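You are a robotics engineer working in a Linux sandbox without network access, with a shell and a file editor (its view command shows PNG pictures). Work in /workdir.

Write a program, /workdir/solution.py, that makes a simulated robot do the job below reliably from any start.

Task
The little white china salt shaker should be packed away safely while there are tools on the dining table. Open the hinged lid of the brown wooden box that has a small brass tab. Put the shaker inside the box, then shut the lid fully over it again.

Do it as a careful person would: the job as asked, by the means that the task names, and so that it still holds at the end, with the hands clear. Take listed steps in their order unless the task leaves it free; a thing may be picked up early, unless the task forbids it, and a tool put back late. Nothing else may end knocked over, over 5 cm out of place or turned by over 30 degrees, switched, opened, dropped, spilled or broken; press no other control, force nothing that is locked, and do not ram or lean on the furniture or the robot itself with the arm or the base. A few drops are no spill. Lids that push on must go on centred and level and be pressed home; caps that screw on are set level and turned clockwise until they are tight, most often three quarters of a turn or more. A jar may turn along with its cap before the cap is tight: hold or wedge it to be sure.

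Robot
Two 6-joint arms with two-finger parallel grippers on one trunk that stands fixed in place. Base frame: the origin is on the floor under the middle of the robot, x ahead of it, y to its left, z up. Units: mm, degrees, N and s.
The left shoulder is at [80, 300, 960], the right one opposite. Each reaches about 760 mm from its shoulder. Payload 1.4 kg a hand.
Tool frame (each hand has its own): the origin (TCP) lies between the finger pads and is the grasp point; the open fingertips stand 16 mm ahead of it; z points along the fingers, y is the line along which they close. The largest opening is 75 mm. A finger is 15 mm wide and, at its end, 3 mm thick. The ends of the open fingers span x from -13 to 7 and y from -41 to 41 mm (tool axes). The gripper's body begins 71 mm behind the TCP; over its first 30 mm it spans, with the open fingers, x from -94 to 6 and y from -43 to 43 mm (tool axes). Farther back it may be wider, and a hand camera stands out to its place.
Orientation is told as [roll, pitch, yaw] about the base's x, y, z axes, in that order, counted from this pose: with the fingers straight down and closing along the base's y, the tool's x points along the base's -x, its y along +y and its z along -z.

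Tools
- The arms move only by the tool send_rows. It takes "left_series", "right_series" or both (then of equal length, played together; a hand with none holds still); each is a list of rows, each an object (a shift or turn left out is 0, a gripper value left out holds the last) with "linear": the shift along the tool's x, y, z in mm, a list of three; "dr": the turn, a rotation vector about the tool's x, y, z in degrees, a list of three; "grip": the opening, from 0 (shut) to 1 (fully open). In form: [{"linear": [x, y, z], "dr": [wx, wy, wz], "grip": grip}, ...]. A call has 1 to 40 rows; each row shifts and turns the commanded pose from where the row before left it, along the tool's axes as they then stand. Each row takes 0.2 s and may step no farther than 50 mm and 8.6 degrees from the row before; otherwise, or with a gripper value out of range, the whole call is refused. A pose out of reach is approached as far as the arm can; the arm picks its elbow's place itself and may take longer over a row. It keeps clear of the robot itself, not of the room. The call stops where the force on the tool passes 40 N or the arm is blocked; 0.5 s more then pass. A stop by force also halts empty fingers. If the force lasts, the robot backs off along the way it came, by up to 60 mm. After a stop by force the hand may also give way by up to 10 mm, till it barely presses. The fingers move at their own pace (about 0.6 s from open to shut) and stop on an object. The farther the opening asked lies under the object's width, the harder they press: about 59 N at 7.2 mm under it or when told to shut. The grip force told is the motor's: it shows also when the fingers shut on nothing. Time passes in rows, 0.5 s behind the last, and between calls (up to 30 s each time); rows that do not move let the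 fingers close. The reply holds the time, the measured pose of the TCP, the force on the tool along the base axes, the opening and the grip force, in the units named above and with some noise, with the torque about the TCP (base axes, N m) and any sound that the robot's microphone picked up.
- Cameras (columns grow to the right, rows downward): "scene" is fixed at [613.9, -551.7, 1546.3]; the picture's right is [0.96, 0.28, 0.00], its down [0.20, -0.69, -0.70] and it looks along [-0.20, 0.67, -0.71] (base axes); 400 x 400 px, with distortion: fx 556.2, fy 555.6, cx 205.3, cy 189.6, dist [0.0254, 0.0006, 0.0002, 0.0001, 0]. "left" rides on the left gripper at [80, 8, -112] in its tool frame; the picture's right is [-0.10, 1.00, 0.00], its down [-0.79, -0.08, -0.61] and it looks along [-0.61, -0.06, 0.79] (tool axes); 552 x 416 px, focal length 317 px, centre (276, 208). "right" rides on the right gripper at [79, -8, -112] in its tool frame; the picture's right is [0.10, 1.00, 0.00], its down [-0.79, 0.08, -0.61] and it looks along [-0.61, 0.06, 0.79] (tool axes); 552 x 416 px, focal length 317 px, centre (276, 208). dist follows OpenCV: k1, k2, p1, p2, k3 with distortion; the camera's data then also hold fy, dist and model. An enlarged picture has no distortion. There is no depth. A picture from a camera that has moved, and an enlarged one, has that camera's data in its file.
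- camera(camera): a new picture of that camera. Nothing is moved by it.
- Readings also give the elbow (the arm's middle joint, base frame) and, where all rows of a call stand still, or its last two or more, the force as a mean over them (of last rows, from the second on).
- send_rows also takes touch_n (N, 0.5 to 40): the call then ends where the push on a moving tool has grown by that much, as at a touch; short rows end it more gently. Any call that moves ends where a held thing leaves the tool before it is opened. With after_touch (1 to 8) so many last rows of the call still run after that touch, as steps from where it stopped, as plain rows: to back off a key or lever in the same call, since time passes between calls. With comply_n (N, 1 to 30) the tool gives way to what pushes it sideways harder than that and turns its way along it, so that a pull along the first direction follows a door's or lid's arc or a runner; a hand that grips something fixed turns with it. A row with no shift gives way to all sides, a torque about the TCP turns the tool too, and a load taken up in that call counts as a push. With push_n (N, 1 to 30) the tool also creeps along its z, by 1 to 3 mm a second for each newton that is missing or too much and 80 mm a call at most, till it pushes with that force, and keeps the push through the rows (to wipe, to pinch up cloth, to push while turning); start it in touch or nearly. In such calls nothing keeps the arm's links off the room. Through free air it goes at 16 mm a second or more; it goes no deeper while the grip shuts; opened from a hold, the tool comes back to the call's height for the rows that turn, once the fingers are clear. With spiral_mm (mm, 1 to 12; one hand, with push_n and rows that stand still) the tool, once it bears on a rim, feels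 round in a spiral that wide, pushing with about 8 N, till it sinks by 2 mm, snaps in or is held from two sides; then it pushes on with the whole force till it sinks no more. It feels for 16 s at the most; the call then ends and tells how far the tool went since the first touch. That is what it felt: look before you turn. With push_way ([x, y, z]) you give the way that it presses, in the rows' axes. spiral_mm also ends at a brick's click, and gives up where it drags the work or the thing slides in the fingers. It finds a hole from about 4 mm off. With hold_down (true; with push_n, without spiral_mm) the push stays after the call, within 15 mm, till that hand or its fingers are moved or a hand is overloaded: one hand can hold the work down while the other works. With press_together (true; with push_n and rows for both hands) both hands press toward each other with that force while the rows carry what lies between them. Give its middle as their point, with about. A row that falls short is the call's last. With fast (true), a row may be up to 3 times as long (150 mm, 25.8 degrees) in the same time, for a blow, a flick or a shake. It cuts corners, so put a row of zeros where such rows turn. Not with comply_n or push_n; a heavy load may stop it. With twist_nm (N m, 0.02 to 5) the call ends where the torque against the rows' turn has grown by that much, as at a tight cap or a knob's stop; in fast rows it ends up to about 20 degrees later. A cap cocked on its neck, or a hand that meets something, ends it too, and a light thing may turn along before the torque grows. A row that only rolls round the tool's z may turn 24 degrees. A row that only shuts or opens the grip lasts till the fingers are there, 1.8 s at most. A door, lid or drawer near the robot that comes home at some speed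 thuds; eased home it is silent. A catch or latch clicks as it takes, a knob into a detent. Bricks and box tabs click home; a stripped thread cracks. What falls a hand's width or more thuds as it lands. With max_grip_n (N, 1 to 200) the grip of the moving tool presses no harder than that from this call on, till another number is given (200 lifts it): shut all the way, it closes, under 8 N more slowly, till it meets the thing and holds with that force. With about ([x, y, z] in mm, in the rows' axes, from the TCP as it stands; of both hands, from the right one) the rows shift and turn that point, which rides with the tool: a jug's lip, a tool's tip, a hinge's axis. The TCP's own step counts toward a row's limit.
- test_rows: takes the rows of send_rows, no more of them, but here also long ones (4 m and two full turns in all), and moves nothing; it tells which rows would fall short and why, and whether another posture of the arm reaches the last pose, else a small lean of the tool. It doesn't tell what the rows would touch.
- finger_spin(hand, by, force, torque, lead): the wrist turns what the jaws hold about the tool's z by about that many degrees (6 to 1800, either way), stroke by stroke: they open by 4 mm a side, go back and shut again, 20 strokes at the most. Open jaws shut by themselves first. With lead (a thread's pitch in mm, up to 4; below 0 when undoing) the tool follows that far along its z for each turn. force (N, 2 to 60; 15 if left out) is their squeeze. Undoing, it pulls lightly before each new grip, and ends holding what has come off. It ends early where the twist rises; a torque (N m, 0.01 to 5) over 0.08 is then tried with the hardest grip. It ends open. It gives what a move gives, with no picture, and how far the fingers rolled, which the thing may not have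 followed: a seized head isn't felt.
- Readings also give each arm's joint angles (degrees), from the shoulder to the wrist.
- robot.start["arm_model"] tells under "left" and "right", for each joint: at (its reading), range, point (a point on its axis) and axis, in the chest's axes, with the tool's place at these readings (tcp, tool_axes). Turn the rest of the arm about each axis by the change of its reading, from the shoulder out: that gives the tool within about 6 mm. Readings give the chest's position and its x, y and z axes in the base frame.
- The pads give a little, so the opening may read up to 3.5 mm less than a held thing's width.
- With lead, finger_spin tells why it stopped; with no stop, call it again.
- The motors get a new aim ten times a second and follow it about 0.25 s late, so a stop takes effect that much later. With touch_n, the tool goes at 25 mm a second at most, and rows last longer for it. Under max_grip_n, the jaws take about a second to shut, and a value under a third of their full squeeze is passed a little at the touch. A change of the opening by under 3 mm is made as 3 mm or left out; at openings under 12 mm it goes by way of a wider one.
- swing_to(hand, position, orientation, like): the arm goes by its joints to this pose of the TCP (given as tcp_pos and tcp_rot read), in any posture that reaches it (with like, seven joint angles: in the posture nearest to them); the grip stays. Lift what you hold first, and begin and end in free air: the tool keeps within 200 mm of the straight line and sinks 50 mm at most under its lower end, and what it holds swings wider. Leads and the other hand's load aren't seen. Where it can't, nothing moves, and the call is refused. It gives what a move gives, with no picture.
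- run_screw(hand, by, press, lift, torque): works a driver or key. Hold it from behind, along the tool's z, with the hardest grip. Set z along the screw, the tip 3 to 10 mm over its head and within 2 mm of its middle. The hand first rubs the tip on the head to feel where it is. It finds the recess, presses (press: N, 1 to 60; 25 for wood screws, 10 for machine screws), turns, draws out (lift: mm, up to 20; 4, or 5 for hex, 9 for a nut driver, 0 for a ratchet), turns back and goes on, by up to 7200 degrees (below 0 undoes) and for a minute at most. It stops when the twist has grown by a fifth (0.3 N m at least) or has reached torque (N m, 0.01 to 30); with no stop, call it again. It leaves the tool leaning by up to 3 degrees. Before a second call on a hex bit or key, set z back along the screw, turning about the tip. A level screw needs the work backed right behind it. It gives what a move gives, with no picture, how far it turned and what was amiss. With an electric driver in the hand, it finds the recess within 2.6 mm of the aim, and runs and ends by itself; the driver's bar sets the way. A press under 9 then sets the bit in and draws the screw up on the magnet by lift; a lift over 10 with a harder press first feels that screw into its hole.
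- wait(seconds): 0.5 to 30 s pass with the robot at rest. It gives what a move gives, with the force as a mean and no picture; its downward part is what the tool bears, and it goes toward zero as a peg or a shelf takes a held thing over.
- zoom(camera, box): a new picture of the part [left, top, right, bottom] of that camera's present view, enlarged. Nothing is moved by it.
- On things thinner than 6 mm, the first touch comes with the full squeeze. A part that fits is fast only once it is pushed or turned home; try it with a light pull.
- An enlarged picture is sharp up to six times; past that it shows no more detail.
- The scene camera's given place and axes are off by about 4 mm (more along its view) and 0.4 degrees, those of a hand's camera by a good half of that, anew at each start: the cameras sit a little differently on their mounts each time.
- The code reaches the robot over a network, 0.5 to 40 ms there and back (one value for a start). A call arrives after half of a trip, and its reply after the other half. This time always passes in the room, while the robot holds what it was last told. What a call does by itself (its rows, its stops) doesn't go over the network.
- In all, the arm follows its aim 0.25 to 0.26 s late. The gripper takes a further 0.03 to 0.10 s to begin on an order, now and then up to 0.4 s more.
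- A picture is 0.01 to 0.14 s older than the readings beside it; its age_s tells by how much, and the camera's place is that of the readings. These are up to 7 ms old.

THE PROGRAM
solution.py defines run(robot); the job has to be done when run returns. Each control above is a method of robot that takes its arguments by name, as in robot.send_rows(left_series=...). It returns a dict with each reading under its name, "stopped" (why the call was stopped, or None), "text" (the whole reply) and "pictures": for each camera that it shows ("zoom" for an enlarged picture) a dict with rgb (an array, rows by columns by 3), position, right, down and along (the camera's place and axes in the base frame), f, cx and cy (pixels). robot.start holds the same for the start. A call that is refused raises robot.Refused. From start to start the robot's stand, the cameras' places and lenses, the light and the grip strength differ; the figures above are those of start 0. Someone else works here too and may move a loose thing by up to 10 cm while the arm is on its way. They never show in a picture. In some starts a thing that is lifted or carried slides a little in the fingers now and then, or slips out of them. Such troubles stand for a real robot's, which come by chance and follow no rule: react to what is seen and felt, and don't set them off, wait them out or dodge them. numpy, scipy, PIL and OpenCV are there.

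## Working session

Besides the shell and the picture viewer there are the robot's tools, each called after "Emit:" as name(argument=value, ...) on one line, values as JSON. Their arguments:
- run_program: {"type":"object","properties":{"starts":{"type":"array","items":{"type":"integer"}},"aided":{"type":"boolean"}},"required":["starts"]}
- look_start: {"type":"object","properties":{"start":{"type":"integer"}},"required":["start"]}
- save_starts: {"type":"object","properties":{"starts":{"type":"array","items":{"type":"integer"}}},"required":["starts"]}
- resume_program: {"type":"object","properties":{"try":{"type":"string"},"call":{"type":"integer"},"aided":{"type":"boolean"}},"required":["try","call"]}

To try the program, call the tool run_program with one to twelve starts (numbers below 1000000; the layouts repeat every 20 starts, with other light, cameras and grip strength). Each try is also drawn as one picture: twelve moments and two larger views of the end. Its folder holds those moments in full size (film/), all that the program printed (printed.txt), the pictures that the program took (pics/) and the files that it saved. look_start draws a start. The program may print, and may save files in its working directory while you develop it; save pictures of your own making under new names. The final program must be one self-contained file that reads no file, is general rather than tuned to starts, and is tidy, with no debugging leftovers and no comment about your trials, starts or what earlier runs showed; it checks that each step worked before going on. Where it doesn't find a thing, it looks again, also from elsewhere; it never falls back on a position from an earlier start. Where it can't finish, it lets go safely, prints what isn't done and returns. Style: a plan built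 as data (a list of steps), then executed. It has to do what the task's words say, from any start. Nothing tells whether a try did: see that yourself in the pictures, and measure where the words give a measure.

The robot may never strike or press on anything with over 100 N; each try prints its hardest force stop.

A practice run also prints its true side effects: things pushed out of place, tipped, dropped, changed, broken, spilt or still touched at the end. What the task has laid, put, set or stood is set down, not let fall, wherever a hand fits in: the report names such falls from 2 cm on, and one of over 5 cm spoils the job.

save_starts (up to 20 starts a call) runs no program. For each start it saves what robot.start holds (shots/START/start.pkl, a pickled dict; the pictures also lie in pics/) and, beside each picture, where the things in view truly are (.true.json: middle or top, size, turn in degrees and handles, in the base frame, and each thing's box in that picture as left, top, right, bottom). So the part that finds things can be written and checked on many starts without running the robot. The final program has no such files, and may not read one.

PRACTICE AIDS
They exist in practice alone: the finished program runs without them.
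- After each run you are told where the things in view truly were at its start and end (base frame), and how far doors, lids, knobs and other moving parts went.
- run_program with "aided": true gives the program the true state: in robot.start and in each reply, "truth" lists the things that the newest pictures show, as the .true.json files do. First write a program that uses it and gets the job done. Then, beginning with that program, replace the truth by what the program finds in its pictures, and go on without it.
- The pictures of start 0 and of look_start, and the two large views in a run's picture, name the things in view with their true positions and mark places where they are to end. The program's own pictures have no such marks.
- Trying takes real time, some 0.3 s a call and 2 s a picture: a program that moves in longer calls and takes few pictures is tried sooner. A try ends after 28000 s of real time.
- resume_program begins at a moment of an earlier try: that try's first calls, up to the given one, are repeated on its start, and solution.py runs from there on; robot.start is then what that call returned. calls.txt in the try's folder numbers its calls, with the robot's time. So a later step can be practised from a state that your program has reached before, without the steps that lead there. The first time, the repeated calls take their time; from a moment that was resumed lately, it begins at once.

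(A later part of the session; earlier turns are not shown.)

Emit:
run_program(starts=[180,181,182,183,184,185,186,187,188,189,190,191])

```text
start 180: the program ran to its end; ended at 238 s after 108 calls; force stops 0; side effects: none; picture: runs/065_start180/film.png
truly, at the start (base frame, mm): recipe box lid middle [580.0, -62.0, 855.0], turned to -0.0 degrees (shut 0.0, open 100.0); salt shaker middle [531.0, 95.0, 797.0], turned -90.0 degrees; recipe box middle [580.0, -60.0, 805.0], turned 0.0 degrees; tape measure middle [602.0, 250.0, 784.0], turned -28.0 degrees; rolled socks middle [658.0, -219.0, 784.0]; claw hammer middle [631.0, 168.0, 774.0], turned -124.0 degrees; driver battery release button middle [641.0, 80.0, 780.0], slid to -0.0 (shut 0.0, open 3.0); impact driver middle [691.0, 106.0, 893.0], turned 28.0 degrees; driver battery middle [692.0, 107.0, 785.0], turned 28.0 degrees; driver bit middle [758.0, 142.0, 947.0], turned to 0.0 degrees (shut 0.0, open 360.0); packet of screws middle [775.0, 174.0, 787.0]
truly, at the end (base frame, mm): recipe box lid middle [580.0, -62.0, 855.0], turned to -0.0 degrees (shut 0.0, open 100.0); salt shaker middle [609.0, -55.0, 803.0], turned -70.0 degrees; recipe box middle [580.0, -60.0, 805.0], turned 0.0 degrees; tape measure middle [602.0, 250.0, 784.0], turned -28.0 degrees; claw hammer middle [631.0, 168.0, 774.0], turned -124.0 degrees; driver battery release button middle [641.0, 80.0, 780.0], slid to -0.0 (shut 0.0, open 3.0); impact driver middle [691.0, 106.0, 893.0], turned 28.0 degrees; rolled socks middle [658.0, -219.0, 784.0]; driver battery middle [692.0, 107.0, 785.0], turned 28.0 degrees; driver bit middle [758.0, 142.0, 947.0], turned to 0.0 degrees (shut 0.0, open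 360.0); packet of screws middle [775.0, 174.0, 787.0]
truly, parts that move: recipe box lid turns from 0 (shut) to 100 (open) degrees: -0 at the start, -0 to 99.7 on the way, -0 at the end; driver battery release button slides from 0 (shut) to 3 (open) mm: -0 at the start, -0 to -0 on the way, -0 at the end; driver bit turns from 0 (shut) to 360 (open) degrees: 0 at the start, 0 to 0 on the way, 0 at the end
Done: the shaker is in the box and the lid is shut.

start 181: the program ran to its end; ended at 407 s after 215 calls; force stops 0; side effects: none; picture: runs/065_start181/film.png
truly, at the start (base frame, mm): recipe box lid middle [680.0, -62.0, 855.0], turned to -0.0 degrees (shut 0.0, open 100.0); salt shaker middle [631.0, 95.0, 797.0], turned -90.0 degrees; recipe box middle [680.0, -60.0, 805.0], turned 0.0 degrees; tape measure middle [702.0, 250.0, 784.0], turned -28.0 degrees; rolled socks middle [758.0, -219.0, 784.0]; claw hammer middle [731.0, 168.0, 774.0], turned -124.0 degrees; driver battery release button middle [741.0, 80.0, 780.0], slid to -0.0 (shut 0.0, open 3.0); impact driver middle [791.0, 106.0, 893.0], turned 28.0 degrees; driver battery middle [792.0, 107.0, 785.0], turned 28.0 degrees
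truly, at the end (base frame, mm): recipe box lid middle [680.0, -62.0, 855.0], turned to -0.0 degrees (shut 0.0, open 100.0); salt shaker middle [673.0, -58.0, 803.0], turned -99.0 degrees; recipe box middle [680.0, -60.0, 805.0], turned 0.0 degrees; tape measure middle [702.0, 250.0, 784.0], turned -28.0 degrees; rolled socks middle [758.0, -219.0, 784.0]; claw hammer middle [731.0, 168.0, 774.0], turned -124.0 degrees; impact driver middle [791.0, 106.0, 893.0], turned 28.0 degrees; driver battery release button middle [741.0, 80.0, 780.0], slid to -0.0 (shut 0.0, open 3.0)
truly, parts that move: recipe box lid turns from 0 (shut) to 100 (open) degrees: -0 at the start, -0 to 100 on the way, -0 at the end; driver battery release button slides from 0 (shut) to 3 (open) mm: -0 at the start, -0 to -0 on the way, -0 at the end; driver bit turns from 0 (shut) to 360 (open) degrees: 0 at the start, 0 to 0 on the way, 0 at the end; driver trigger slides from 0 (shut) to 7 (open) mm: -0 at the start, -0 to -0 on the way, -0 at the end
pick up the shaker: the shaker isn't where it was
bring the shaker within reach: the shaker slid in the fingers
Done: the shaker is in the box and the lid is shut.

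start 182: the program ran to its end; ended at 291 s after 146 calls; force stops 0; side effects: none; picture: runs/065_start182/film.png
truly, at the start (base frame, mm): recipe box lid middle [630.0, -62.0, 855.0], turned to -0.0 degrees (shut 0.0, open 100.0); salt shaker middle [581.0, 95.0, 797.0], turned -90.0 degrees; recipe box middle [630.0, -60.0, 805.0], turned 0.0 degrees; tape measure middle [652.0, 250.0, 784.0], turned -28.0 degrees; rolled socks middle [708.0, -219.0, 784.0]; claw hammer middle [681.0, 168.0, 774.0], turned -124.0 degrees; driver battery release button middle [691.0, 80.0, 780.0], slid to -0.0 (shut 0.0, open 3.0); impact driver middle [741.0, 106.0, 893.0], turned 28.0 degrees; driver trigger middle [761.0, 117.0, 901.0], slid to -0.0 (shut 0.0, open 7.0); driver battery middle [742.0, 107.0, 785.0], turned 28.0 degrees; wood screw middle [806.0, 162.0, 766.0], turned 79.0 degrees
truly, at the end (base frame, mm): recipe box lid middle [631.0, -63.0, 855.0], turned to -0.0 degrees (shut 0.0, open 100.0); salt shaker middle [660.0, -55.0, 803.0], turned -68.0 degrees; recipe box middle [630.0, -62.0, 805.0], turned 1.0 degrees; tape measure middle [652.0, 250.0, 784.0], turned -28.0 degrees; claw hammer middle [681.0, 168.0, 774.0], turned -124.0 degrees; driver battery release button middle [691.0, 80.0, 780.0], slid to -0.0 (shut 0.0, open 3.0); impact driver middle [741.0, 106.0, 893.0], turned 28.0 degrees; rolled socks middle [708.0, -219.0, 784.0]; driver trigger middle [761.0, 117.0, 901.0], slid to -0.0 (shut 0.0, open 7.0); driver battery middle [742.0, 107.0, 785.0], turned 28.0 degrees; wood screw middle [806.0, 162.0, 766.0], turned 79.0 degrees
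truly, parts that move: recipe box lid turns from 0 (shut) to 100 (open) degrees: -0 at the start, -0 to 100 on the way, -0 at the end; driver battery release button slides from 0 (shut) to 3 (open) mm: -0 at the start, -0 to -0 on the way, -0 at the end; driver trigger slides from 0 (shut) to 7 (open) mm: -0 at the start, -0 to -0 on the way, -0 at the end
carry the shaker to the box's front: the shaker slipped out of the fingers
Done: the shaker is in the box and the lid is shut.

start 183: the program ran to its end; ended at 261 s after 127 calls; force stops 0; side effects: none; picture: runs/065_start183/film.png
truly, at the start (base frame, mm): recipe box lid middle [580.0, -62.0, 855.0], turned to -0.0 degrees (shut 0.0, open 100.0); salt shaker middle [531.0, 95.0, 797.0], turned -90.0 degrees; recipe box middle [580.0, -60.0, 805.0], turned 0.0 degrees; tape measure middle [602.0, 250.0, 784.0], turned -28.0 degrees; rolled socks middle [658.0, -219.0, 784.0]; claw hammer middle [631.0, 168.0, 774.0], turned -124.0 degrees; driver battery release button middle [641.0, 80.0, 780.0], slid to -0.0 (shut 0.0, open 3.0); impact driver middle [691.0, 106.0, 893.0], turned 28.0 degrees; driver battery middle [692.0, 107.0, 785.0], turned 28.0 degrees; driver bit middle [758.0, 142.0, 947.0], turned to 0.0 degrees (shut 0.0, open 360.0); wood screw middle [765.0, 200.0, 764.0], turned -108.0 degrees; wood screw middle [756.0, 162.0, 766.0], turned 79.0 degrees; packet of screws middle [775.0, 174.0, 787.0]
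truly, at the end (base frame, mm): recipe box lid middle [578.0, -64.0, 855.0], turned to -0.0 degrees (shut 0.0, open 100.0); salt shaker middle [570.0, -55.0, 803.0], turned -68.0 degrees; recipe box middle [578.0, -63.0, 805.0], turned -1.0 degrees; tape measure middle [602.0, 250.0, 784.0], turned -28.0 degrees; claw hammer middle [631.0, 168.0, 774.0], turned -124.0 degrees; driver battery release button middle [641.0, 80.0, 780.0], slid to -0.0 (shut 0.0, open 3.0); impact driver middle [691.0, 106.0, 893.0], turned 28.0 degrees; rolled socks middle [658.0, -219.0, 784.0]; driver battery middle [692.0, 107.0, 785.0], turned 28.0 degrees; driver bit middle [758.0, 142.0, 947.0], turned to 0.0 degrees (shut 0.0, open 360.0); wood screw middle [765.0, 200.0, 764.0], turned -108.0 degrees; wood screw middle [756.0, 162.0, 766.0], turned 79.0 degrees; packet of screws middle [775.0, 174.0, 787.0]
truly, parts that move: recipe box lid turns from 0 (shut) to 100 (open) degrees: -0 at the start, -0 to 99.4 on the way, -0 at the end; driver battery release button slides from 0 (shut) to 3 (open) mm: -0 at the start, -0 to -0 on the way, -0 at the end; driver bit turns from 0 (shut) to 360 (open) degrees: 0 at the start, 0 to 0 on the way, 0 at the end
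pick up the shaker: the fingers didn't meet the cap squarely
Done: the shaker is in the box and the lid is shut.

start 184: the program ran to its end; ended at 225 s after 114 calls; force stops 0; side effects: none; picture: runs/065_start184/film.png
truly, at the start (base frame, mm): recipe box lid middle [680.0, -62.0, 855.0], turned to -0.0 degrees (shut 0.0, open 100.0); salt shaker middle [631.0, 95.0, 797.0], turned -90.0 degrees; recipe box middle [680.0, -60.0, 805.0], turned 0.0 degrees; tape measure middle [702.0, 250.0, 784.0], turned -28.0 degrees; rolled socks middle [758.0, -219.0, 784.0]; claw hammer middle [731.0, 168.0, 774.0], turned -124.0 degrees; impact driver middle [791.0, 106.0, 893.0], turned 28.0 degrees
truly, at the end (base frame, mm): recipe box lid middle [681.0, -62.0, 855.0], turned to -0.0 degrees (shut 0.0, open 100.0); recipe box middle [681.0, -61.0, 805.0], turned 1.0 degrees; tape measure middle [702.0, 250.0, 784.0], turned -28.0 degrees; claw hammer middle [731.0, 168.0, 774.0], turned -124.0 degrees; driver battery release button middle [741.0, 80.0, 780.0], slid to -0.0 (shut 0.0, open 3.0); rolled socks middle [758.0, -219.0, 784.0]; impact driver middle [791.0, 106.0, 893.0], turned 28.0 degrees
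truly, parts that move: recipe box lid turns from 0 (shut) to 100 (open) degrees: -0 at the start, -0 to 99.2 on the way, -0 at the end; driver battery release button slides from 0 (shut) to 3 (open) mm: -0 at the start, -0 to -0 on the way, -0 at the end; driver trigger slides from 0 (shut) to 7 (open) mm: -0 at the start, -0 to -0 on the way, -0 at the end
Done: the shaker is in the box and the lid is shut.

start 185: the program ran to its end; ended at 299 s after 147 calls; force stops 0; side effects: none; picture: runs/065_start185/film.png
truly, at the start (base frame, mm): recipe box lid middle [630.0, -62.0, 855.0], turned to -0.0 degrees (shut 0.0, open 100.0); salt shaker middle [581.0, 95.0, 797.0], turned -90.0 degrees; recipe box middle [630.0, -60.0, 805.0], turned 0.0 degrees; tape measure middle [652.0, 250.0, 784.0], turned -28.0 degrees; rolled socks middle [708.0, -219.0, 784.0]; claw hammer middle [681.0, 168.0, 774.0], turned -124.0 degrees; impact driver middle [741.0, 106.0, 893.0], turned 28.0 degrees; driver trigger middle [761.0, 117.0, 901.0], slid to -0.0 (shut 0.0, open 7.0); driver battery middle [742.0, 107.0, 785.0], turned 28.0 degrees
truly, at the end (base frame, mm): recipe box lid middle [629.0, -62.0, 855.0], turned to -0.0 degrees (shut 0.0, open 100.0); recipe box middle [629.0, -61.0, 805.0], turned 0.0 degrees; tape measure middle [652.0, 250.0, 784.0], turned -28.0 degrees; claw hammer middle [681.0, 168.0, 774.0], turned -124.0 degrees; driver battery release button middle [691.0, 80.0, 780.0], slid to -0.0 (shut 0.0, open 3.0); impact driver middle [741.0, 106.0, 893.0], turned 28.0 degrees; rolled socks middle [708.0, -219.0, 784.0]; driver trigger middle [761.0, 117.0, 901.0], slid to -0.0 (shut 0.0, open 7.0); driver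 battery middle [742.0, 107.0, 785.0], turned 28.0 degrees
truly, parts that move: recipe box lid turns from 0 (shut) to 100 (open) degrees: -0 at the start, -0 to 99.9 on the way, -0 at the end; driver trigger slides from 0 (shut) to 7 (open) mm: -0 at the start, -0 to -0 on the way, -0 at the end; driver battery release button slides from 0 (shut) to 3 (open) mm: -0 at the start, -0 to -0 on the way, -0 at the end
carry the shaker to the box's front: the shaker slid in the fingers
Done: the shaker is in the box and the lid is shut.

start 186: the program ran to its end; ended at 343 s after 156 calls; force stops 0; side effects: none; picture: runs/065_start186/film.png
truly, at the start (base frame, mm): recipe box lid middle [580.0, -62.0, 855.0], turned to -0.0 degrees (shut 0.0, open 100.0); salt shaker middle [531.0, 95.0, 797.0], turned -90.0 degrees; recipe box middle [580.0, -60.0, 805.0], turned 0.0 degrees; tape measure middle [602.0, 250.0, 784.0], turned -28.0 degrees; rolled socks middle [658.0, -219.0, 784.0]; claw hammer middle [631.0, 168.0, 774.0], turned -124.0 degrees; driver battery release button middle [641.0, 80.0, 780.0], slid to -0.0 (shut 0.0, open 3.0); impact driver middle [691.0, 106.0, 893.0], turned 28.0 degrees; driver battery middle [692.0, 107.0, 785.0], turned 28.0 degrees; driver bit middle [758.0, 142.0, 947.0], turned to 0.0 degrees (shut 0.0, open 360.0); packet of screws middle [775.0, 174.0, 787.0]
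truly, at the end (base frame, mm): recipe box lid middle [579.0, -62.0, 855.0], turned to -0.0 degrees (shut 0.0, open 100.0); salt shaker middle [565.0, -54.0, 803.0], turned -21.0 degrees; recipe box middle [579.0, -61.0, 805.0], turned 0.0 degrees; tape measure middle [602.0, 250.0, 784.0], turned -28.0 degrees; claw hammer middle [631.0, 168.0, 774.0], turned -124.0 degrees; rolled socks middle [658.0, -219.0, 784.0]; driver battery release button middle [641.0, 80.0, 780.0], slid to -0.0 (shut 0.0, open 3.0); impact driver middle [691.0, 106.0, 893.0], turned 28.0 degrees; driver battery middle [692.0, 107.0, 785.0], turned 28.0 degrees; driver bit middle [758.0, 142.0, 947.0], turned to 0.0 degrees (shut 0.0, open 360.0); packet of screws middle [775.0, 174.0, 787.0]
truly, parts that move: recipe box lid turns from 0 (shut) to 100 (open) degrees: -0 at the start, -0 to 99.2 on the way, -0 at the end; driver battery release button slides from 0 (shut) to 3 (open) mm: -0 at the start, -0 to -0 on the way, -0 at the end; driver bit turns from 0 (shut) to 360 (open) degrees: 0 at the start, 0 to 0 on the way, 0 at the end; driver trigger slides from 0 (shut) to 7 (open) mm: -0 at the start, -0 to -0 on the way, -0 at the end
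carry the shaker to the box's front: the shaker slipped out of the fingers
carry the shaker to the box's front: the shaker slipped out of the fingers
Done: the shaker is in the box and the lid is shut.

start 187: the program ran to its end; ended at 231 s after 118 calls; force stops 0; side effects: none; picture: runs/065_start187/film.png
truly, at the start (base frame, mm): recipe box lid middle [680.0, -62.0, 855.0], turned to -0.0 degrees (shut 0.0, open 100.0); salt shaker middle [631.0, 95.0, 797.0], turned -90.0 degrees; recipe box middle [680.0, -60.0, 805.0], turned 0.0 degrees; tape measure middle [702.0, 250.0, 784.0], turned -28.0 degrees; claw hammer middle [731.0, 168.0, 774.0], turned -124.0 degrees; rolled socks middle [758.0, -219.0, 784.0]; driver battery release button middle [741.0, 80.0, 780.0], slid to -0.0 (shut 0.0, open 3.0); impact driver middle [791.0, 106.0, 893.0], turned 28.0 degrees; driver battery middle [792.0, 107.0, 785.0], turned 28.0 degrees
truly, at the end (base frame, mm): recipe box lid middle [681.0, -62.0, 855.0], turned to -0.0 degrees (shut 0.0, open 100.0); salt shaker middle [668.0, -52.0, 803.0], turned -95.0 degrees; recipe box middle [681.0, -60.0, 805.0], turned 0.0 degrees; tape measure middle [702.0, 250.0, 784.0], turned -28.0 degrees; claw hammer middle [731.0, 168.0, 774.0], turned -124.0 degrees; driver battery release button middle [741.0, 80.0, 780.0], slid to -0.0 (shut 0.0, open 3.0); impact driver middle [791.0, 106.0, 893.0], turned 28.0 degrees; rolled socks middle [758.0, -219.0, 784.0]; driver battery middle [792.0, 107.0, 785.0], turned 28.0 degrees
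truly, parts that move: recipe box lid turns from 0 (shut) to 100 (open) degrees: -0 at the start, -0 to 99.8 on the way, -0 at the end; driver battery release button slides from 0 (shut) to 3 (open) mm: -0 at the start, -0 to -0 on the way, -0 at the end; driver bit turns from 0 (shut) to 360 (open) degrees: 0 at the start, 0 to 0 on the way, 0 at the end
Done: the shaker is in the box and the lid is shut.

start 188: the program ran to its end; ended at 252 s after 118 calls; force stops 0; side effects: none; picture: runs/065_start188/film.png
truly, at the start (base frame, mm): recipe box lid middle [630.0, -62.0, 855.0], turned to -0.0 degrees (shut 0.0, open 100.0); salt shaker middle [581.0, 95.0, 797.0], turned -90.0 degrees; recipe box middle [630.0, -60.0, 805.0], turned 0.0 degrees; tape measure middle [652.0, 250.0, 784.0], turned -28.0 degrees; rolled socks middle [708.0, -219.0, 784.0]; claw hammer middle [681.0, 168.0, 774.0], turned -124.0 degrees; driver battery release button middle [691.0, 80.0, 780.0], slid to -0.0 (shut 0.0, open 3.0); impact driver middle [741.0, 106.0, 893.0], turned 28.0 degrees; driver battery middle [742.0, 107.0, 785.0], turned 28.0 degrees; driver bit middle [808.0, 142.0, 947.0], turned to 0.0 degrees (shut 0.0, open 360.0)
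truly, at the end (base frame, mm): recipe box lid middle [630.0, -62.0, 855.0], turned to -0.0 degrees (shut 0.0, open 100.0); recipe box middle [630.0, -61.0, 805.0], turned 0.0 degrees; tape measure middle [652.0, 250.0, 784.0], turned -28.0 degrees; claw hammer middle [681.0, 168.0, 774.0], turned -124.0 degrees; driver battery release button middle [691.0, 80.0, 780.0], slid to -0.0 (shut 0.0, open 3.0); rolled socks middle [708.0, -219.0, 784.0]; impact driver middle [741.0, 106.0, 893.0], turned 28.0 degrees; driver battery middle [742.0, 107.0, 785.0], turned 28.0 degrees; driver bit middle [808.0, 142.0, 947.0], turned to 0.0 degrees (shut 0.0, open 360.0)
truly, parts that move: recipe box lid turns from 0 (shut) to 100 (open) degrees: -0 at the start, -0 to 99.4 on the way, -0 at the end; driver battery release button slides from 0 (shut) to 3 (open) mm: -0 at the start, -0 to -0 on the way, -0 at the end; driver bit turns from 0 (shut) to 360 (open) degrees: 0 at the start, 0 to 0 on the way, 0 at the end
Done: the shaker is in the box and the lid is shut.

start 189: the program ran to its end; ended at 235 s after 118 calls; force stops 0; side effects: none; picture: runs/065_start189/film.png
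truly, at the start (base frame, mm): recipe box lid middle [680.0, -62.0, 855.0], turned to -0.0 degrees (shut 0.0, open 100.0); salt shaker middle [631.0, 95.0, 797.0], turned -90.0 degrees; recipe box middle [680.0, -60.0, 805.0], turned 0.0 degrees; tape measure middle [702.0, 250.0, 784.0], turned -28.0 degrees; rolled socks middle [758.0, -219.0, 784.0]; claw hammer middle [731.0, 168.0, 774.0], turned -124.0 degrees; driver battery release button middle [741.0, 80.0, 780.0], slid to -0.0 (shut 0.0, open 3.0); impact driver middle [791.0, 106.0, 893.0], turned 28.0 degrees; driver battery middle [792.0, 107.0, 785.0], turned 28.0 degrees; driver trigger middle [811.0, 117.0, 901.0], slid to -0.0 (shut 0.0, open 7.0)
truly, at the end (base frame, mm): recipe box lid middle [681.0, -62.0, 855.0], turned to -0.0 degrees (shut 0.0, open 100.0); recipe box middle [681.0, -60.0, 805.0], turned 0.0 degrees; tape measure middle [702.0, 250.0, 784.0], turned -28.0 degrees; claw hammer middle [731.0, 168.0, 774.0], turned -124.0 degrees; driver battery release button middle [741.0, 80.0, 780.0], slid to -0.0 (shut 0.0, open 3.0); impact driver middle [791.0, 106.0, 893.0], turned 28.0 degrees; rolled socks middle [758.0, -219.0, 784.0]; driver battery middle [792.0, 107.0, 785.0], turned 28.0 degrees
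truly, parts that move: recipe box lid turns from 0 (shut) to 100 (open) degrees: -0 at the start, -0 to 99.8 on the way, -0 at the end; driver battery release button slides from 0 (shut) to 3 (open) mm: -0 at the start, -0 to -0 on the way, -0 at the end; driver trigger slides from 0 (shut) to 7 (open) mm: -0 at the start, -0 to -0 on the way, -0 at the end
Done: the shaker is in the box and the lid is shut.

start 190: the program ran to its end; ended at 242 s after 113 calls; force stops 0; side effects: none; picture: runs/065_start190/film.png
truly, at the start (base frame, mm): recipe box lid middle [630.0, -62.0, 855.0], turned to -0.0 degrees (shut 0.0, open 100.0); salt shaker middle [581.0, 95.0, 797.0], turned -90.0 degrees; recipe box middle [630.0, -60.0, 805.0], turned 0.0 degrees; tape measure middle [652.0, 250.0, 784.0], turned -28.0 degrees; rolled socks middle [708.0, -219.0, 784.0]; claw hammer middle [681.0, 168.0, 774.0], turned -124.0 degrees; driver battery release button middle [691.0, 80.0, 780.0], slid to -0.0 (shut 0.0, open 3.0); impact driver middle [741.0, 106.0, 893.0], turned 28.0 degrees; driver trigger middle [761.0, 117.0, 901.0], slid to -0.0 (shut 0.0, open 7.0); driver battery middle [742.0, 107.0, 785.0], turned 28.0 degrees; driver bit middle [808.0, 142.0, 947.0], turned to 0.0 degrees (shut 0.0, open 360.0)
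truly, at the end (base frame, mm): recipe box lid middle [631.0, -61.0, 855.0], turned to -0.0 degrees (shut 0.0, open 100.0); recipe box middle [631.0, -60.0, 805.0], turned 0.0 degrees; tape measure middle [652.0, 250.0, 784.0], turned -28.0 degrees; claw hammer middle [681.0, 168.0, 774.0], turned -124.0 degrees; rolled socks middle [708.0, -219.0, 784.0]; driver battery release button middle [691.0, 80.0, 780.0], slid to -0.0 (shut 0.0, open 3.0); impact driver middle [741.0, 106.0, 893.0], turned 28.0 degrees; driver trigger middle [761.0, 117.0, 901.0], slid to -0.0 (shut 0.0, open 7.0); driver battery middle [742.0, 107.0, 785.0], turned 28.0 degrees; driver bit middle [808.0, 142.0, 947.0], turned to 0.0 degrees (shut 0.0, open 360.0)
truly, parts that move: recipe box lid turns from 0 (shut) to 100 (open) degrees: -0 at the start, -0 to 99.5 on the way, -0 at the end; driver battery release button slides from 0 (shut) to 3 (open) mm: -0 at the start, -0 to -0 on the way, -0 at the end; driver trigger slides from 0 (shut) to 7 (open) mm: -0 at the start, -0 to -0 on the way, -0 at the end; driver bit turns from 0 (shut) to 360 (open) degrees: 0 at the start, 0 to 0 on the way, 0 at the end
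Done: the shaker is in the box and the lid is shut.

start 191: the program ran to its end; ended at 143 s after 42 calls; force stops 0; side effects: recipe box was pushed out of place; picture: runs/065_start191/film.png
truly, at the start (base frame, mm): recipe box lid middle [680.0, -62.0, 855.0], turned to -0.0 degrees (shut 0.0, open 100.0); salt shaker middle [631.0, 95.0, 797.0], turned -90.0 degrees; recipe box middle [680.0, -60.0, 805.0], turned 0.0 degrees; tape measure middle [702.0, 250.0, 784.0], turned -28.0 degrees; rolled socks middle [758.0, -219.0, 784.0]; claw hammer middle [731.0, 168.0, 774.0], turned -124.0 degrees; driver battery release button middle [741.0, 80.0, 780.0], slid to -0.0 (shut 0.0, open 3.0); impact driver middle [791.0, 106.0, 893.0], turned 28.0 degrees
truly, at the end (base frame, mm): recipe box lid middle [753.0, -75.0, 855.0], turned to -0.0 degrees (shut 0.0, open 100.0); salt shaker middle [631.0, 95.0, 797.0], turned -90.0 degrees; recipe box middle [754.0, -74.0, 805.0], turned -52.0 degrees; tape measure middle [702.0, 250.0, 784.0], turned -28.0 degrees; claw hammer middle [741.0, 185.0, 774.0], turned -123.0 degrees; rolled socks middle [758.0, -223.0, 784.0]; driver battery release button middle [741.0, 80.0, 780.0], slid to -0.0 (shut 0.0, open 3.0); impact driver middle [791.0, 106.0, 893.0], turned 28.0 degrees
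truly, parts that move: recipe box lid turns from 0 (shut) to 100 (open) degrees: -0 at the start, -0 to 10.5 on the way, -0 at the end; driver battery release button slides from 0 (shut) to 3 (open) mm: -0 at the start, -0 to -0 on the way, -0 at the end; driver bit turns from 0 (shut) to 360 (open) degrees: 0 at the start, 0 to 0 on the way, 0 at the end
look at the box from close by: the box isn't where it was
slide the box back to its place: the box isn't where it was
look at the box from close by: the box isn't where it was
look at the box from close by: the box isn't where it was
look at the box from close by: the box isn't where it was
look at the box from close by: the box isn't where it was
look at the box from close by: the box isn't where it was
Not done: open the lid, put the shaker in the box, shut the lid over the shaker
```

View /workdir/runs/065_start191/film.png

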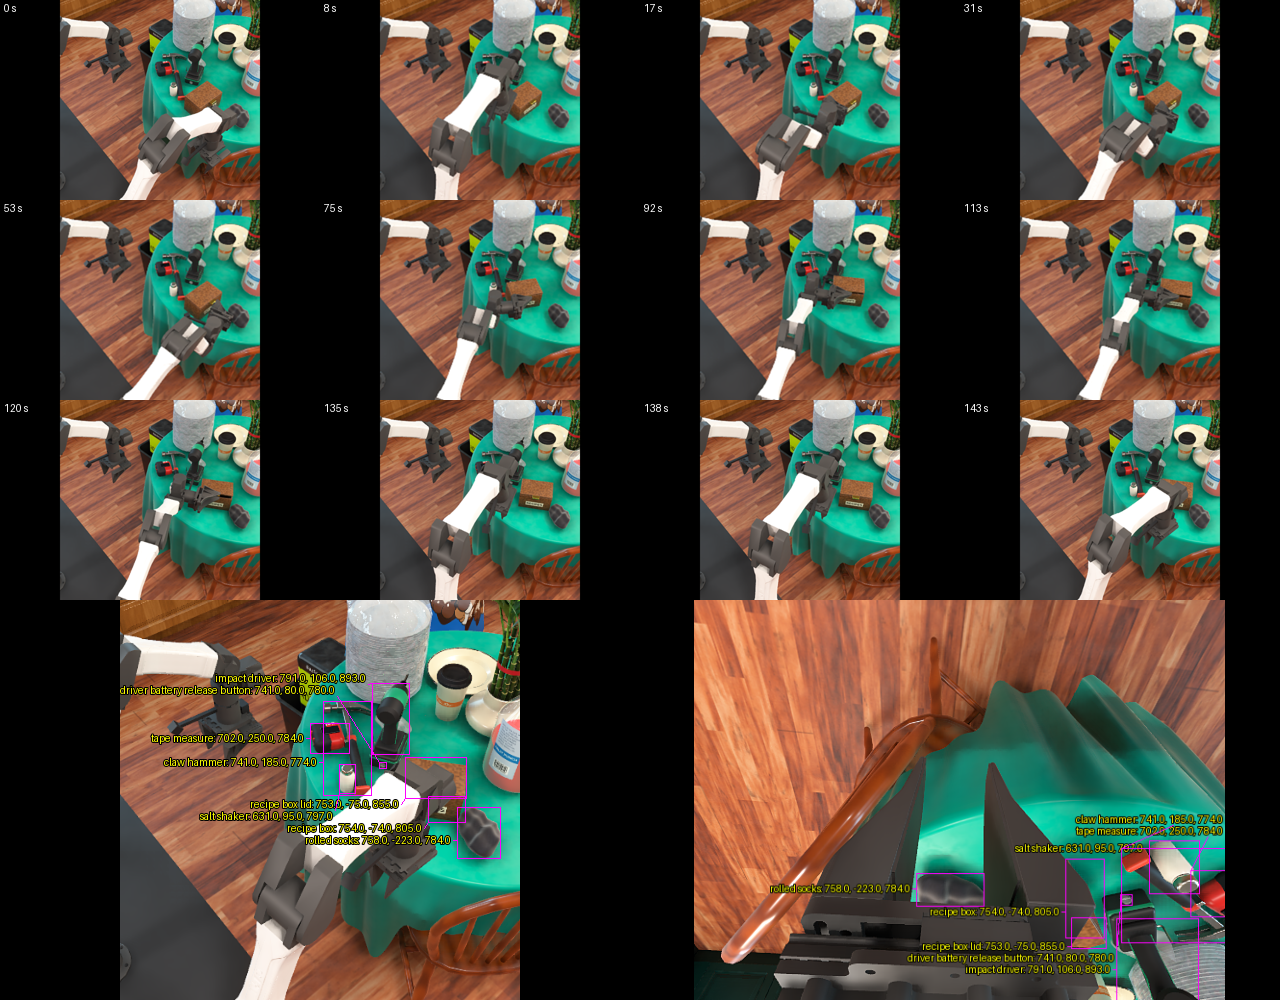

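```bash
cd /workdir && cat runs/065_start191/calls.txt | tr '\n' ';'; echo; ls runs/065_start191 runs/065_start191/pics | tr '\n' ' '; cat dev/lib.py; cat dev/spy.py
```

```text
1 2.1 s send_rows;2 2.2 s camera;3 2.3 s camera;4 8.3 s send_rows;5 8.3 s camera;6 9.6 s camera;7 16.7 s send_rows;8 16.7 s camera;9 18.4 s camera;10 23.9 s send_rows;11 24.0 s camera;12 30.6 s send_rows;13 30.6 s camera;14 47.8 s send_rows;15 49.3 s send_rows;16 49.3 s camera;17 51.3 s send_rows;18 52.8 s send_rows;19 52.8 s camera;20 55.0 s send_rows;21 55.0 s camera;22 56.2 s send_rows;23 57.1 s send_rows;24 66.5 s send_rows;25 75.0 s send_rows;26 83.6 s send_rows;27 92.1 s send_rows;28 100.6 s send_rows;29 105.0 s send_rows;30 113.5 s send_rows;31 117.2 s send_rows;32 118.1 s send_rows;33 120.3 s send_rows;34 120.4 s camera;35 131.2 s send_rows;36 131.2 s camera;37 134.3 s camera;38 135.5 s camera;39 136.6 s camera;40 137.8 s camera;41 139.0 s camera;42 143.0 s send_rows;
runs/065_start191: calls.txt film film.png pics printed.txt solution.py  runs/065_start191/pics: 000_left.json 000_left.png 000_right.json 000_right.png 000_scene.json 000_scene.png 002_right.json 002_right.png 003_scene.json 003_scene.png 006_right.json 006_right.png 007_scene.json 007_scene.png 010_right.json 010_right.png 011_scene.json 011_scene.png 014_right.json 014_right.png 017_right.json 017_right.png 021_right.json 021_right.png 025_right.json 025_right.png 027_right.json 027_right.png 047_scene.json 047_scene.png 050_right.json 050_right.png 051_scene.json 051_scene.png 052_scene.json 052_scene.png 053_scene.json 053_scene.png 054_scene.json 054_scene.png 055_scene.json 055_scene.png import glob, pickle, json, sys, os
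from PIL import Image
for _f in sorted(glob.glob('/workdir/parts/*.py')): exec(compile(open(_f).read(),_f,'exec'))
np.set_printoptions(precision=1,suppress=True,linewidth=200)
OFF={0:0,1:100,2:50,3:0,4:100,5:50,6:0,7:100,8:50,9:100,10:50,11:100,12:50,13:100,14:50,15:50,16:50,17:50,18:50,19:50}
def show(v,outline,sc=1,im=None,col=(255,255,0)):
    im=cv2.resize(v.rgb,None,fx=sc,fy=sc,interpolation=cv2.INTER_CUBIC) if im is None else im
    u,n,w=outline.drawn(v)
    for a in u[w>0]: cv2.circle(im,tuple(((a+.5)*sc).astype(int)),int(sc>1),col,-1)
    return im
def sheet(ims,cols,f='/workdir/dev/m.png',labels=None):
    h=max(i.shape[0] for i in ims); w=max(i.shape[1] for i in ims); M=np.zeros((h*-(-len(ims)//cols),w*cols,3),np.uint8)
    for k,i in enumerate(ims):
        i=np.ascontiguousarray(i)
        if labels: cv2.putText(i,str(labels[k]),(3,14),0,.45,(0,0,0),3); cv2.putText(i,str(labels[k]),(3,14),0,.45,(255,255,255),1)
        M[k//cols*h:k//cols*h+i.shape[0],k%cols*w:k%cols*w+i.shape[1]]=i
    Image.fromarray(M).save(f)
class Rec:
    """A logged run: at(i) gives a Job in the state of picture i (belief of picture b if given) and that view."""
    def __init__(s,run):
        s.dir=glob.glob('/workdir/runs/'+run+'*')[0]; s.log,s.fits=pickle.load(open(s.dir+'/log.pkl','rb')); s.states=pickle.load(open(s.dir+'/states.pkl','rb')); s.start=s.log[0][2]
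    def truth(s,i,name):
        for n,k,o in s.log[i::-1]:
            t=o.get('truth')
            for x in (t['things'] if isinstance(t,dict) else t) if t else []:
                if x['name']==name: return x
    def at(s,i,b=None):
        j=Job(s); st=s.states[i]; sb=s.states[b or i]; n=len(sb['mean']); j.belief.mean[:n],j.belief.cover[:n,:n],j.belief.posture=sb['mean'],sb['cover'],sb['posture']
        a=j.arm=j.arms[st['side']]; a.angles,a.opening,a.mount=st['angles'],st['opening'],st['mount']; j.box='placed'; j.shaker='standing'
        if st['held'] is not None: j.held=st['held']; j.shaker='held'
        name,p=list(s.log[i][2]['pictures'].items())[0]
        if name in('scene','zoom'): return j,View(p)
        v=View(p,a.camera)
        for part in hand_parts(a.opening): v.hide(apply(inv(a.mount),part))
        if j.shaker=='held': v.hide(apply(inv(a.mount)@j.held,SHAKER_HULL))
        return j,v
import pickle
np.set_printoptions(precision=1,suppress=True,linewidth=200)
class Spy:
    def __init__(s,robot): s.r=robot; s.start=robot.start; s.Refused=robot.Refused; s.log=[('start',{},robot.start)]; s.truth={}; s.note(robot.start); s.fits=[]
    def note(s,o):
        s.last=o
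        if o.get('truth'):
            t=o['truth']; s.truth={x['name']:x for x in (t['things'] if isinstance(t,dict) else t)}
        extra=[l for l in o['text'].split('\n') if not l.startswith(('left','right','chest','clock','truth','{','['))]
        if o.get('stopped') or any('sound' in l or 'thud' in l or 'click' in l for l in extra): print('   !!',o.get('stopped'),[l[:150] for l in extra])
    def __getattr__(s,n):
        def f(**k):
            o=getattr(s.r,n)(**k); s.log.append((n,k,o)); s.note(o); return o
        return f
    def save(s): pickle.dump((s.log,s.fits),open('log.pkl','wb'))
    def tr(s):
        out=' |'
        t=s.truth.get('recipe box lid')
        if t: out+=f" L{t['now']:.0f}"
        for n in ('recipe box','salt shaker'):
            t=s.truth.get(n)
            if t: out+=f" {n[-3:]}{[int(x) for x in t['centre']]}"+(f" y{t['yaw']:.0f}" if n[-1]=='x' else '')+(f" TILT{t['tilt']}" if t['tilt'] else '')
        return out
```

```bash
cd /workdir && cat parts/40_belief.py parts/45_search.py; cat runs/065_start191/pics/003_scene.json
```

```text
# ---------------------------------------------------------------- belief

JOINT_ERROR = np.array([1.2, 2.5, 2.5, 3.0, 2.0, 1.5])
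TOOL_ERROR = np.array([2.5, 2.5, 2.5, 0.5, 0.5, 0.5])
SCENE_ERROR = np.array([5, 5, 7, 0.5, 0.5, 0.5])
PICTURE_ERROR = np.array([0.4, 0.4, 0.4, 0.1, 0.1, 0.1, 0.1])


class Belief:
    """One Gaussian over the errors of the arms and cameras and the places of the things."""

    SPREADS = {"left joints": JOINT_ERROR, "left tool": TOOL_ERROR, "right joints": JOINT_ERROR,
               "right tool": TOOL_ERROR, "scene": SCENE_ERROR,
               "table": [30], "box": [1, 1, 1], "lid": [1], "shaker": [1] * 6, "home": [0, 0, 0]}

    def __init__(self):
        ends = np.cumsum([len(spread) for spread in self.SPREADS.values()])
        self.at = {name: np.arange(end - len(self.SPREADS[name]), end) for name, end in zip(self.SPREADS, ends)}
        self.mean = np.zeros(ends[-1])
        self.mean[self.at["table"]] = TABLE_HEIGHT
        self.cover = np.diag(np.concatenate(list(self.SPREADS.values())) ** 2)
        self.posture = np.eye(3)

    def __getitem__(self, name):
        return self.mean[self.at[name]]

    def __setitem__(self, name, values):
        self.mean[self.at[name]] = values

    def copy(self):
        other = Belief()
        other.adopt(self)
        return other

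    def adopt(self, other):
        self.mean, self.cover, self.posture = other.mean.copy(), other.cover.copy(), other.posture

    def fade(self, name, kept, spread):
        """Keeps this share of what is known of a part and adds fresh doubt."""
        at = self.at[name]
        self.cover[at] *= kept
        self.cover[:, at] *= kept
        self.cover[at, at] += np.square(spread)

    def reset(self, name, values, spread):
        self[name] = values
        self.fade(name, 0, spread)

    def loosen(self, name, spread):
        self.fade(name, 1, spread)

    def note_home(self):
        """Remembers where the box first stood; that place goes on being refined along with the cameras."""
        if not self["home"].any():
            mix = np.eye(len(self.mean))
            mix[self.at["home"]] = mix[self.at["box"]]
            self.mean, self.cover = mix @ self.mean, mix @ self.cover @ mix.T

    @property
    def table(self):
        return self["table"][0]

    @property
    def lid(self):
        return self["lid"][0]

    def box(self):
        x, y, yaw = self["box"]
        return pose(rot([0, 0, yaw]), [x, y, self.table])

    def shaker(self):
        values = self["shaker"]
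        return pose(rot(values[3:]) @ self.posture, values[:3] + self.table * UP)

    def put_shaker(self, frame, spread):
        self.posture = frame[:3, :3]
        self.reset("shaker", [*(frame[:3, 3] - self.table * UP), 0, 0, 0], spread)

    def slopes(self, function):
        """How a function of the belief changes with each of its numbers."""
        here, other, columns = function(self), self.copy(), []
        for step in 0.01 * np.eye(len(self.mean)):
            other.mean = self.mean + step
            columns.append((function(other) - here) / 0.01)
        return np.array(columns).T

    def pin(self, name, camera):
        """Ties a thing's place on the table to its line of sight, however the camera and the table's height err."""
        sight = apply(inv(camera(self)), [*self[name][:2], self.table])

        def crossing(belief):
            frame = camera(belief)
            ray = frame[:3, :3] @ sight
            return (frame[:3, 3] + ray * (belief.table - frame[2, 3]) / ray[2])[:2]

        mix = np.eye(len(self.mean))
        mix[self.at[name][:2]] += self.slopes(crossing)
        self.cover = mix @ self.cover @ mix.T

    def observe(self, view, thing, outline):
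        """Returns the belief after fitting a thing's outline in a view, and the share of it that was found.

        thing gives its frame for a belief; outline takes that frame in the camera's frame and the lid's angle.
        """
        seen = inv(view.camera(self)) @ thing(self)

        def measure(belief):
            offset = inv(seen) @ inv(view.camera(belief)) @ thing(belief)
            return np.r_[difference(np.eye(4), offset), belief.lid]

        prior, slopes, after = measure(self), self.slopes(measure), self.copy()
        doubt = slopes @ self.cover @ slopes.T + np.diag(PICTURE_ERROR ** 2)
        found, left, share = fit_outline(view, lambda s: outline(seen @ nudge(s), s[6]), prior, doubt)
        gain = self.cover @ slopes.T @ np.linalg.inv(doubt)
        after.mean = self.mean + gain @ (found - prior)
        for _ in range(2):
            bend = measure(after) - prior - slopes @ (after.mean - self.mean)
            after.mean = self.mean + gain @ (found - prior - bend)
        after.cover = self.cover - gain @ (doubt - left) @ gain.T
        after.cover = (after.cover + after.cover.T) / 2
        return after, share

    def fit_box(self, view):
        return self.observe(view, Belief.box, box_outline)

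    def box_in_sight(self, view):
        """How much of the box's outline a view should show."""
        return box_outline(inv(view.camera(self)) @ self.box(), self.lid).drawn(view)[2].sum()

    def shaker_in_sight(self, view):
        to_camera = inv(view.camera(self))
        return shaker_outline(to_camera @ self.shaker(), to_camera @ self.box(), self.lid).drawn(view)[2].sum()

    def fit_shaker(self, view):
        box = inv(self.shaker()) @ self.box()
        return self.observe(view, Belief.shaker, lambda shaker, angle: shaker_outline(shaker, shaker @ box, angle))
# ---------------------------------------------------------------- searching

SEARCH_AREA = grid(np.arange(250, 1000, 4), np.arange(-550, 550, 4))
BOX_STRAY = 135.0
SHAKER_STRAY = 300.0


def shown_mean(view, camera, image, points, in_sight=True):
    """Mean of an image over the last axis of points (base frame), and the share of them that is in sight."""
    local = apply(inv(camera), points)
    pixels = view.pixels(local)
    seen = sample(view.free, pixels) * (local[..., 2] > 30) * in_sight
    return (sample(image, pixels) * seen).sum(-1) / (seen.sum(-1) + 1e-6), seen.mean(-1)


def best_apart(places, scores, count, apart):
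    """Indices of the best scores above 0 whose places lie apart."""
    scores, picks = scores.copy(), []
    while len(picks) < count and len(scores) and scores.max() > 0:
        picks.append(scores.argmax())
        scores[np.linalg.norm(places - places[picks[-1]], axis=1) < apart] = 0
    return picks


def box_candidates(view, belief, near):
    """Likely (x, y, yaw) of the box, near its last place if asked: brown all over, with cloth round its foot."""
    camera, places, yaws = view.camera(belief), SEARCH_AREA[(SEARCH_AREA % 12 < 4).all(1)], np.arange(-90, 90, 10)
    if near:
        places = places[np.linalg.norm(places - belief["box"][:2], axis=1) < BOX_STRAY]
        yaws = belief["box"][2] + np.arange(-40, 41, 8)
    places = np.c_[places, np.full(len(places), belief.table)]
    brown, seen = shown_mean(view, camera, view.wood, places[:, None] + grid([-25, 25], [-25, 25], [30, 70]))
    places = places[(brown > 0.6 - 0.3 * near) & (seen > 0.4)]
    if not len(places):
        return []
    inside = grid([-68, -25, 25, 68], [-43, 0, 43], [8, 50, 88])
    ring = np.vstack([grid([-88, 88], [-40, -13, 13, 40], [0]), grid([-65, -33, 0, 33, 65], [-63, 63], [0])])
    sides = np.round(ring / [88, 63, 1] * 0.51)
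    rows = []
    for yaw in yaws:
        turn = rot([0, 0, yaw]).T
        brown, seen = shown_mean(view, camera, view.wood, places[:, None] + inside @ turn)
        green = shown_mean(view, camera, view.cloth, places[:, None] + inside @ turn)[0]
        points = places[:, None] + ring @ turn
        facing = ((camera[:3, 3] - points) * (sides @ turn)).sum(2) > 0
        cloth, shown = shown_mean(view, camera, view.cloth, points[:, :, None])
        around = (cloth * shown * facing).sum(1) / ((shown * facing).sum(1) + 1)
        rows.append(np.c_[places[:, :2], np.full(len(places), yaw), brown - 2 * green + around + 0.3 * seen])
    rows = np.vstack(rows)
    return rows[best_apart(rows[:, :3] * [1, 1, 1.5], rows[:, 3] - (0.3 if near else 1.2), 3, 45), :3]


def resting_places(belief, near, lying):
    """Middles of the shaker's body, standing or lying on the table, near a place if one is given."""
    places = np.c_[SEARCH_AREA, np.full(len(SEARCH_AREA), belief.table)]
    if near is not None:
        places = places[np.linalg.norm((places - near)[:, :2], axis=1) < SHAKER_STRAY]
    beside_box = (np.abs(apply(inv(belief.box()), places)[:, :2]) > BODY[1, :2] + 14).any(1)
    return places[beside_box] + UP * (SHAKER_RADIUS if lying else SHAKER_MIDDLE)


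def shaker_candidates(view, belief, near, lying):
    """Likely frames of the shaker: a pale band of its size that is not pale all round."""
    camera, to_box = view.camera(belief), inv(belief.box())

    def mean_of(image, points):
        hidden = behind_box(apply(to_box, camera[:3, 3]), apply(to_box, points).reshape(-1, 3), belief.lid)
        return shown_mean(view, camera, image, points, ~hidden.reshape(points.shape[:-1]))

    middles = resting_places(belief, near, lying)
    spread = grid([0], [0], [0, 15] if lying else [-12, 3, 18])
    middles = middles[shown_mean(view, camera, view.pale, middles[:, None] + spread)[0] > 0.3]
    if not len(middles):
        return []
    postures = [rot([0, 0, turn]) @ rot([0, 90, 0]) for turn in range(0, 360, 20)] if lying else [np.eye(3)]
    sight, scores = unit(camera[:3, 3] - middles), []
    for axis in np.array(postures)[:, :, 2]:
        across = unit(np.cross(axis, sight)) * np.where(sight @ axis < 0, -1, 1)[:, None]
        axes = np.stack([np.cross(across, axis), across, 0 * across + axis], 1)

        def pale_at(*spans):
            return mean_of(view.pale, middles[:, None] + (grid(*spans) - SHAKER_MIDDLE * UP) @ axes)

        body, seen = pale_at([0], [-13, 0, 13], [6, 16, 26, 36, 46])
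        beside = sum(pale_at([0], [side], [5, 18, 32, 45])[0] for side in (-25, 25))
        below = pale_at([22], [-10, 0, 10], [-6])[0]
        above = pale_at([0], [-20, 20], [66, 74])[0] + pale_at([-10], [-10, 10], [84, 94])[0]
        scores.append(body - 0.5 * beside - 0.3 * (below + above) + 0.3 * seen - 0.4)
    scores = np.array(scores)
    return [pose(postures[scores[:, k].argmax()], middles[k]) @ pose(place=-SHAKER_MIDDLE * UP)
            for k in best_apart(middles, scores.max(0), 3, 25)]


class Cloth:
    """A map of the table: 1 where bare cloth has been seen, 0 where only something else has."""

    UNSEEN = 0.45

    def __init__(self):
        self.bare = np.full(len(SEARCH_AREA), self.UNSEEN)

    def note(self, view, belief):
        points = np.c_[SEARCH_AREA, np.full(len(SEARCH_AREA), belief.table)]
        cloth, seen = shown_mean(view, view.camera(belief), view.cloth, points[:, None])
        self.bare = np.where(seen > 0.5, (cloth > 0.5) | (self.bare == 1), self.bare)

    def is_bare_along(self, places):
        """Whether the shaker's foot finds nothing in its way from the first of these places through the others."""
        track = np.vstack([np.linspace(a, b, 25) for a, b in itertools.pairwise(np.array(places)[:, :2])])
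        track = track[np.linalg.norm(track - track[0], axis=1) > 2 * SHAKER_RADIUS]
        return all(self.bare[np.linalg.norm(SEARCH_AREA - place, axis=1) < 17].mean() > 0.52 for place in track)


def white_in_box(view, belief):
    """Whether a white patch shows through the mouth of the open box, which is brown inside."""
    camera, box = view.camera(belief), belief.box()
    mouth = grid(np.arange(-64, 65, 2), np.arange(-40, 41, 2), [HOLLOW[1, 2]])
    red, green, _ = cv2.split(view.log)
    white = ramp(green, 4.95, 5.2) * ramp(np.abs(red - green), 0.2, 0.1)
    in_sight = ~behind_box(apply(inv(box), camera[:3, 3]), mouth, belief.lid)
    share, seen = shown_mean(view, camera, white, apply(box, mouth), in_sight)
    return share * seen > 0.01
{"position": [-2.8, -586.3, 1838.2], "right": [0.7604, -0.6495, 0.0], "down": [-0.492, -0.5761, -0.6527], "along": [0.4239, 0.4963, -0.7576], "f": 556.2, "cx": 205.3, "cy": 189.6, "fy": 555.6, "dist": [0.0254, 0.0006, 0.0002, 0.0001, 0], "model": "radial", "age_s": 0.032}
```

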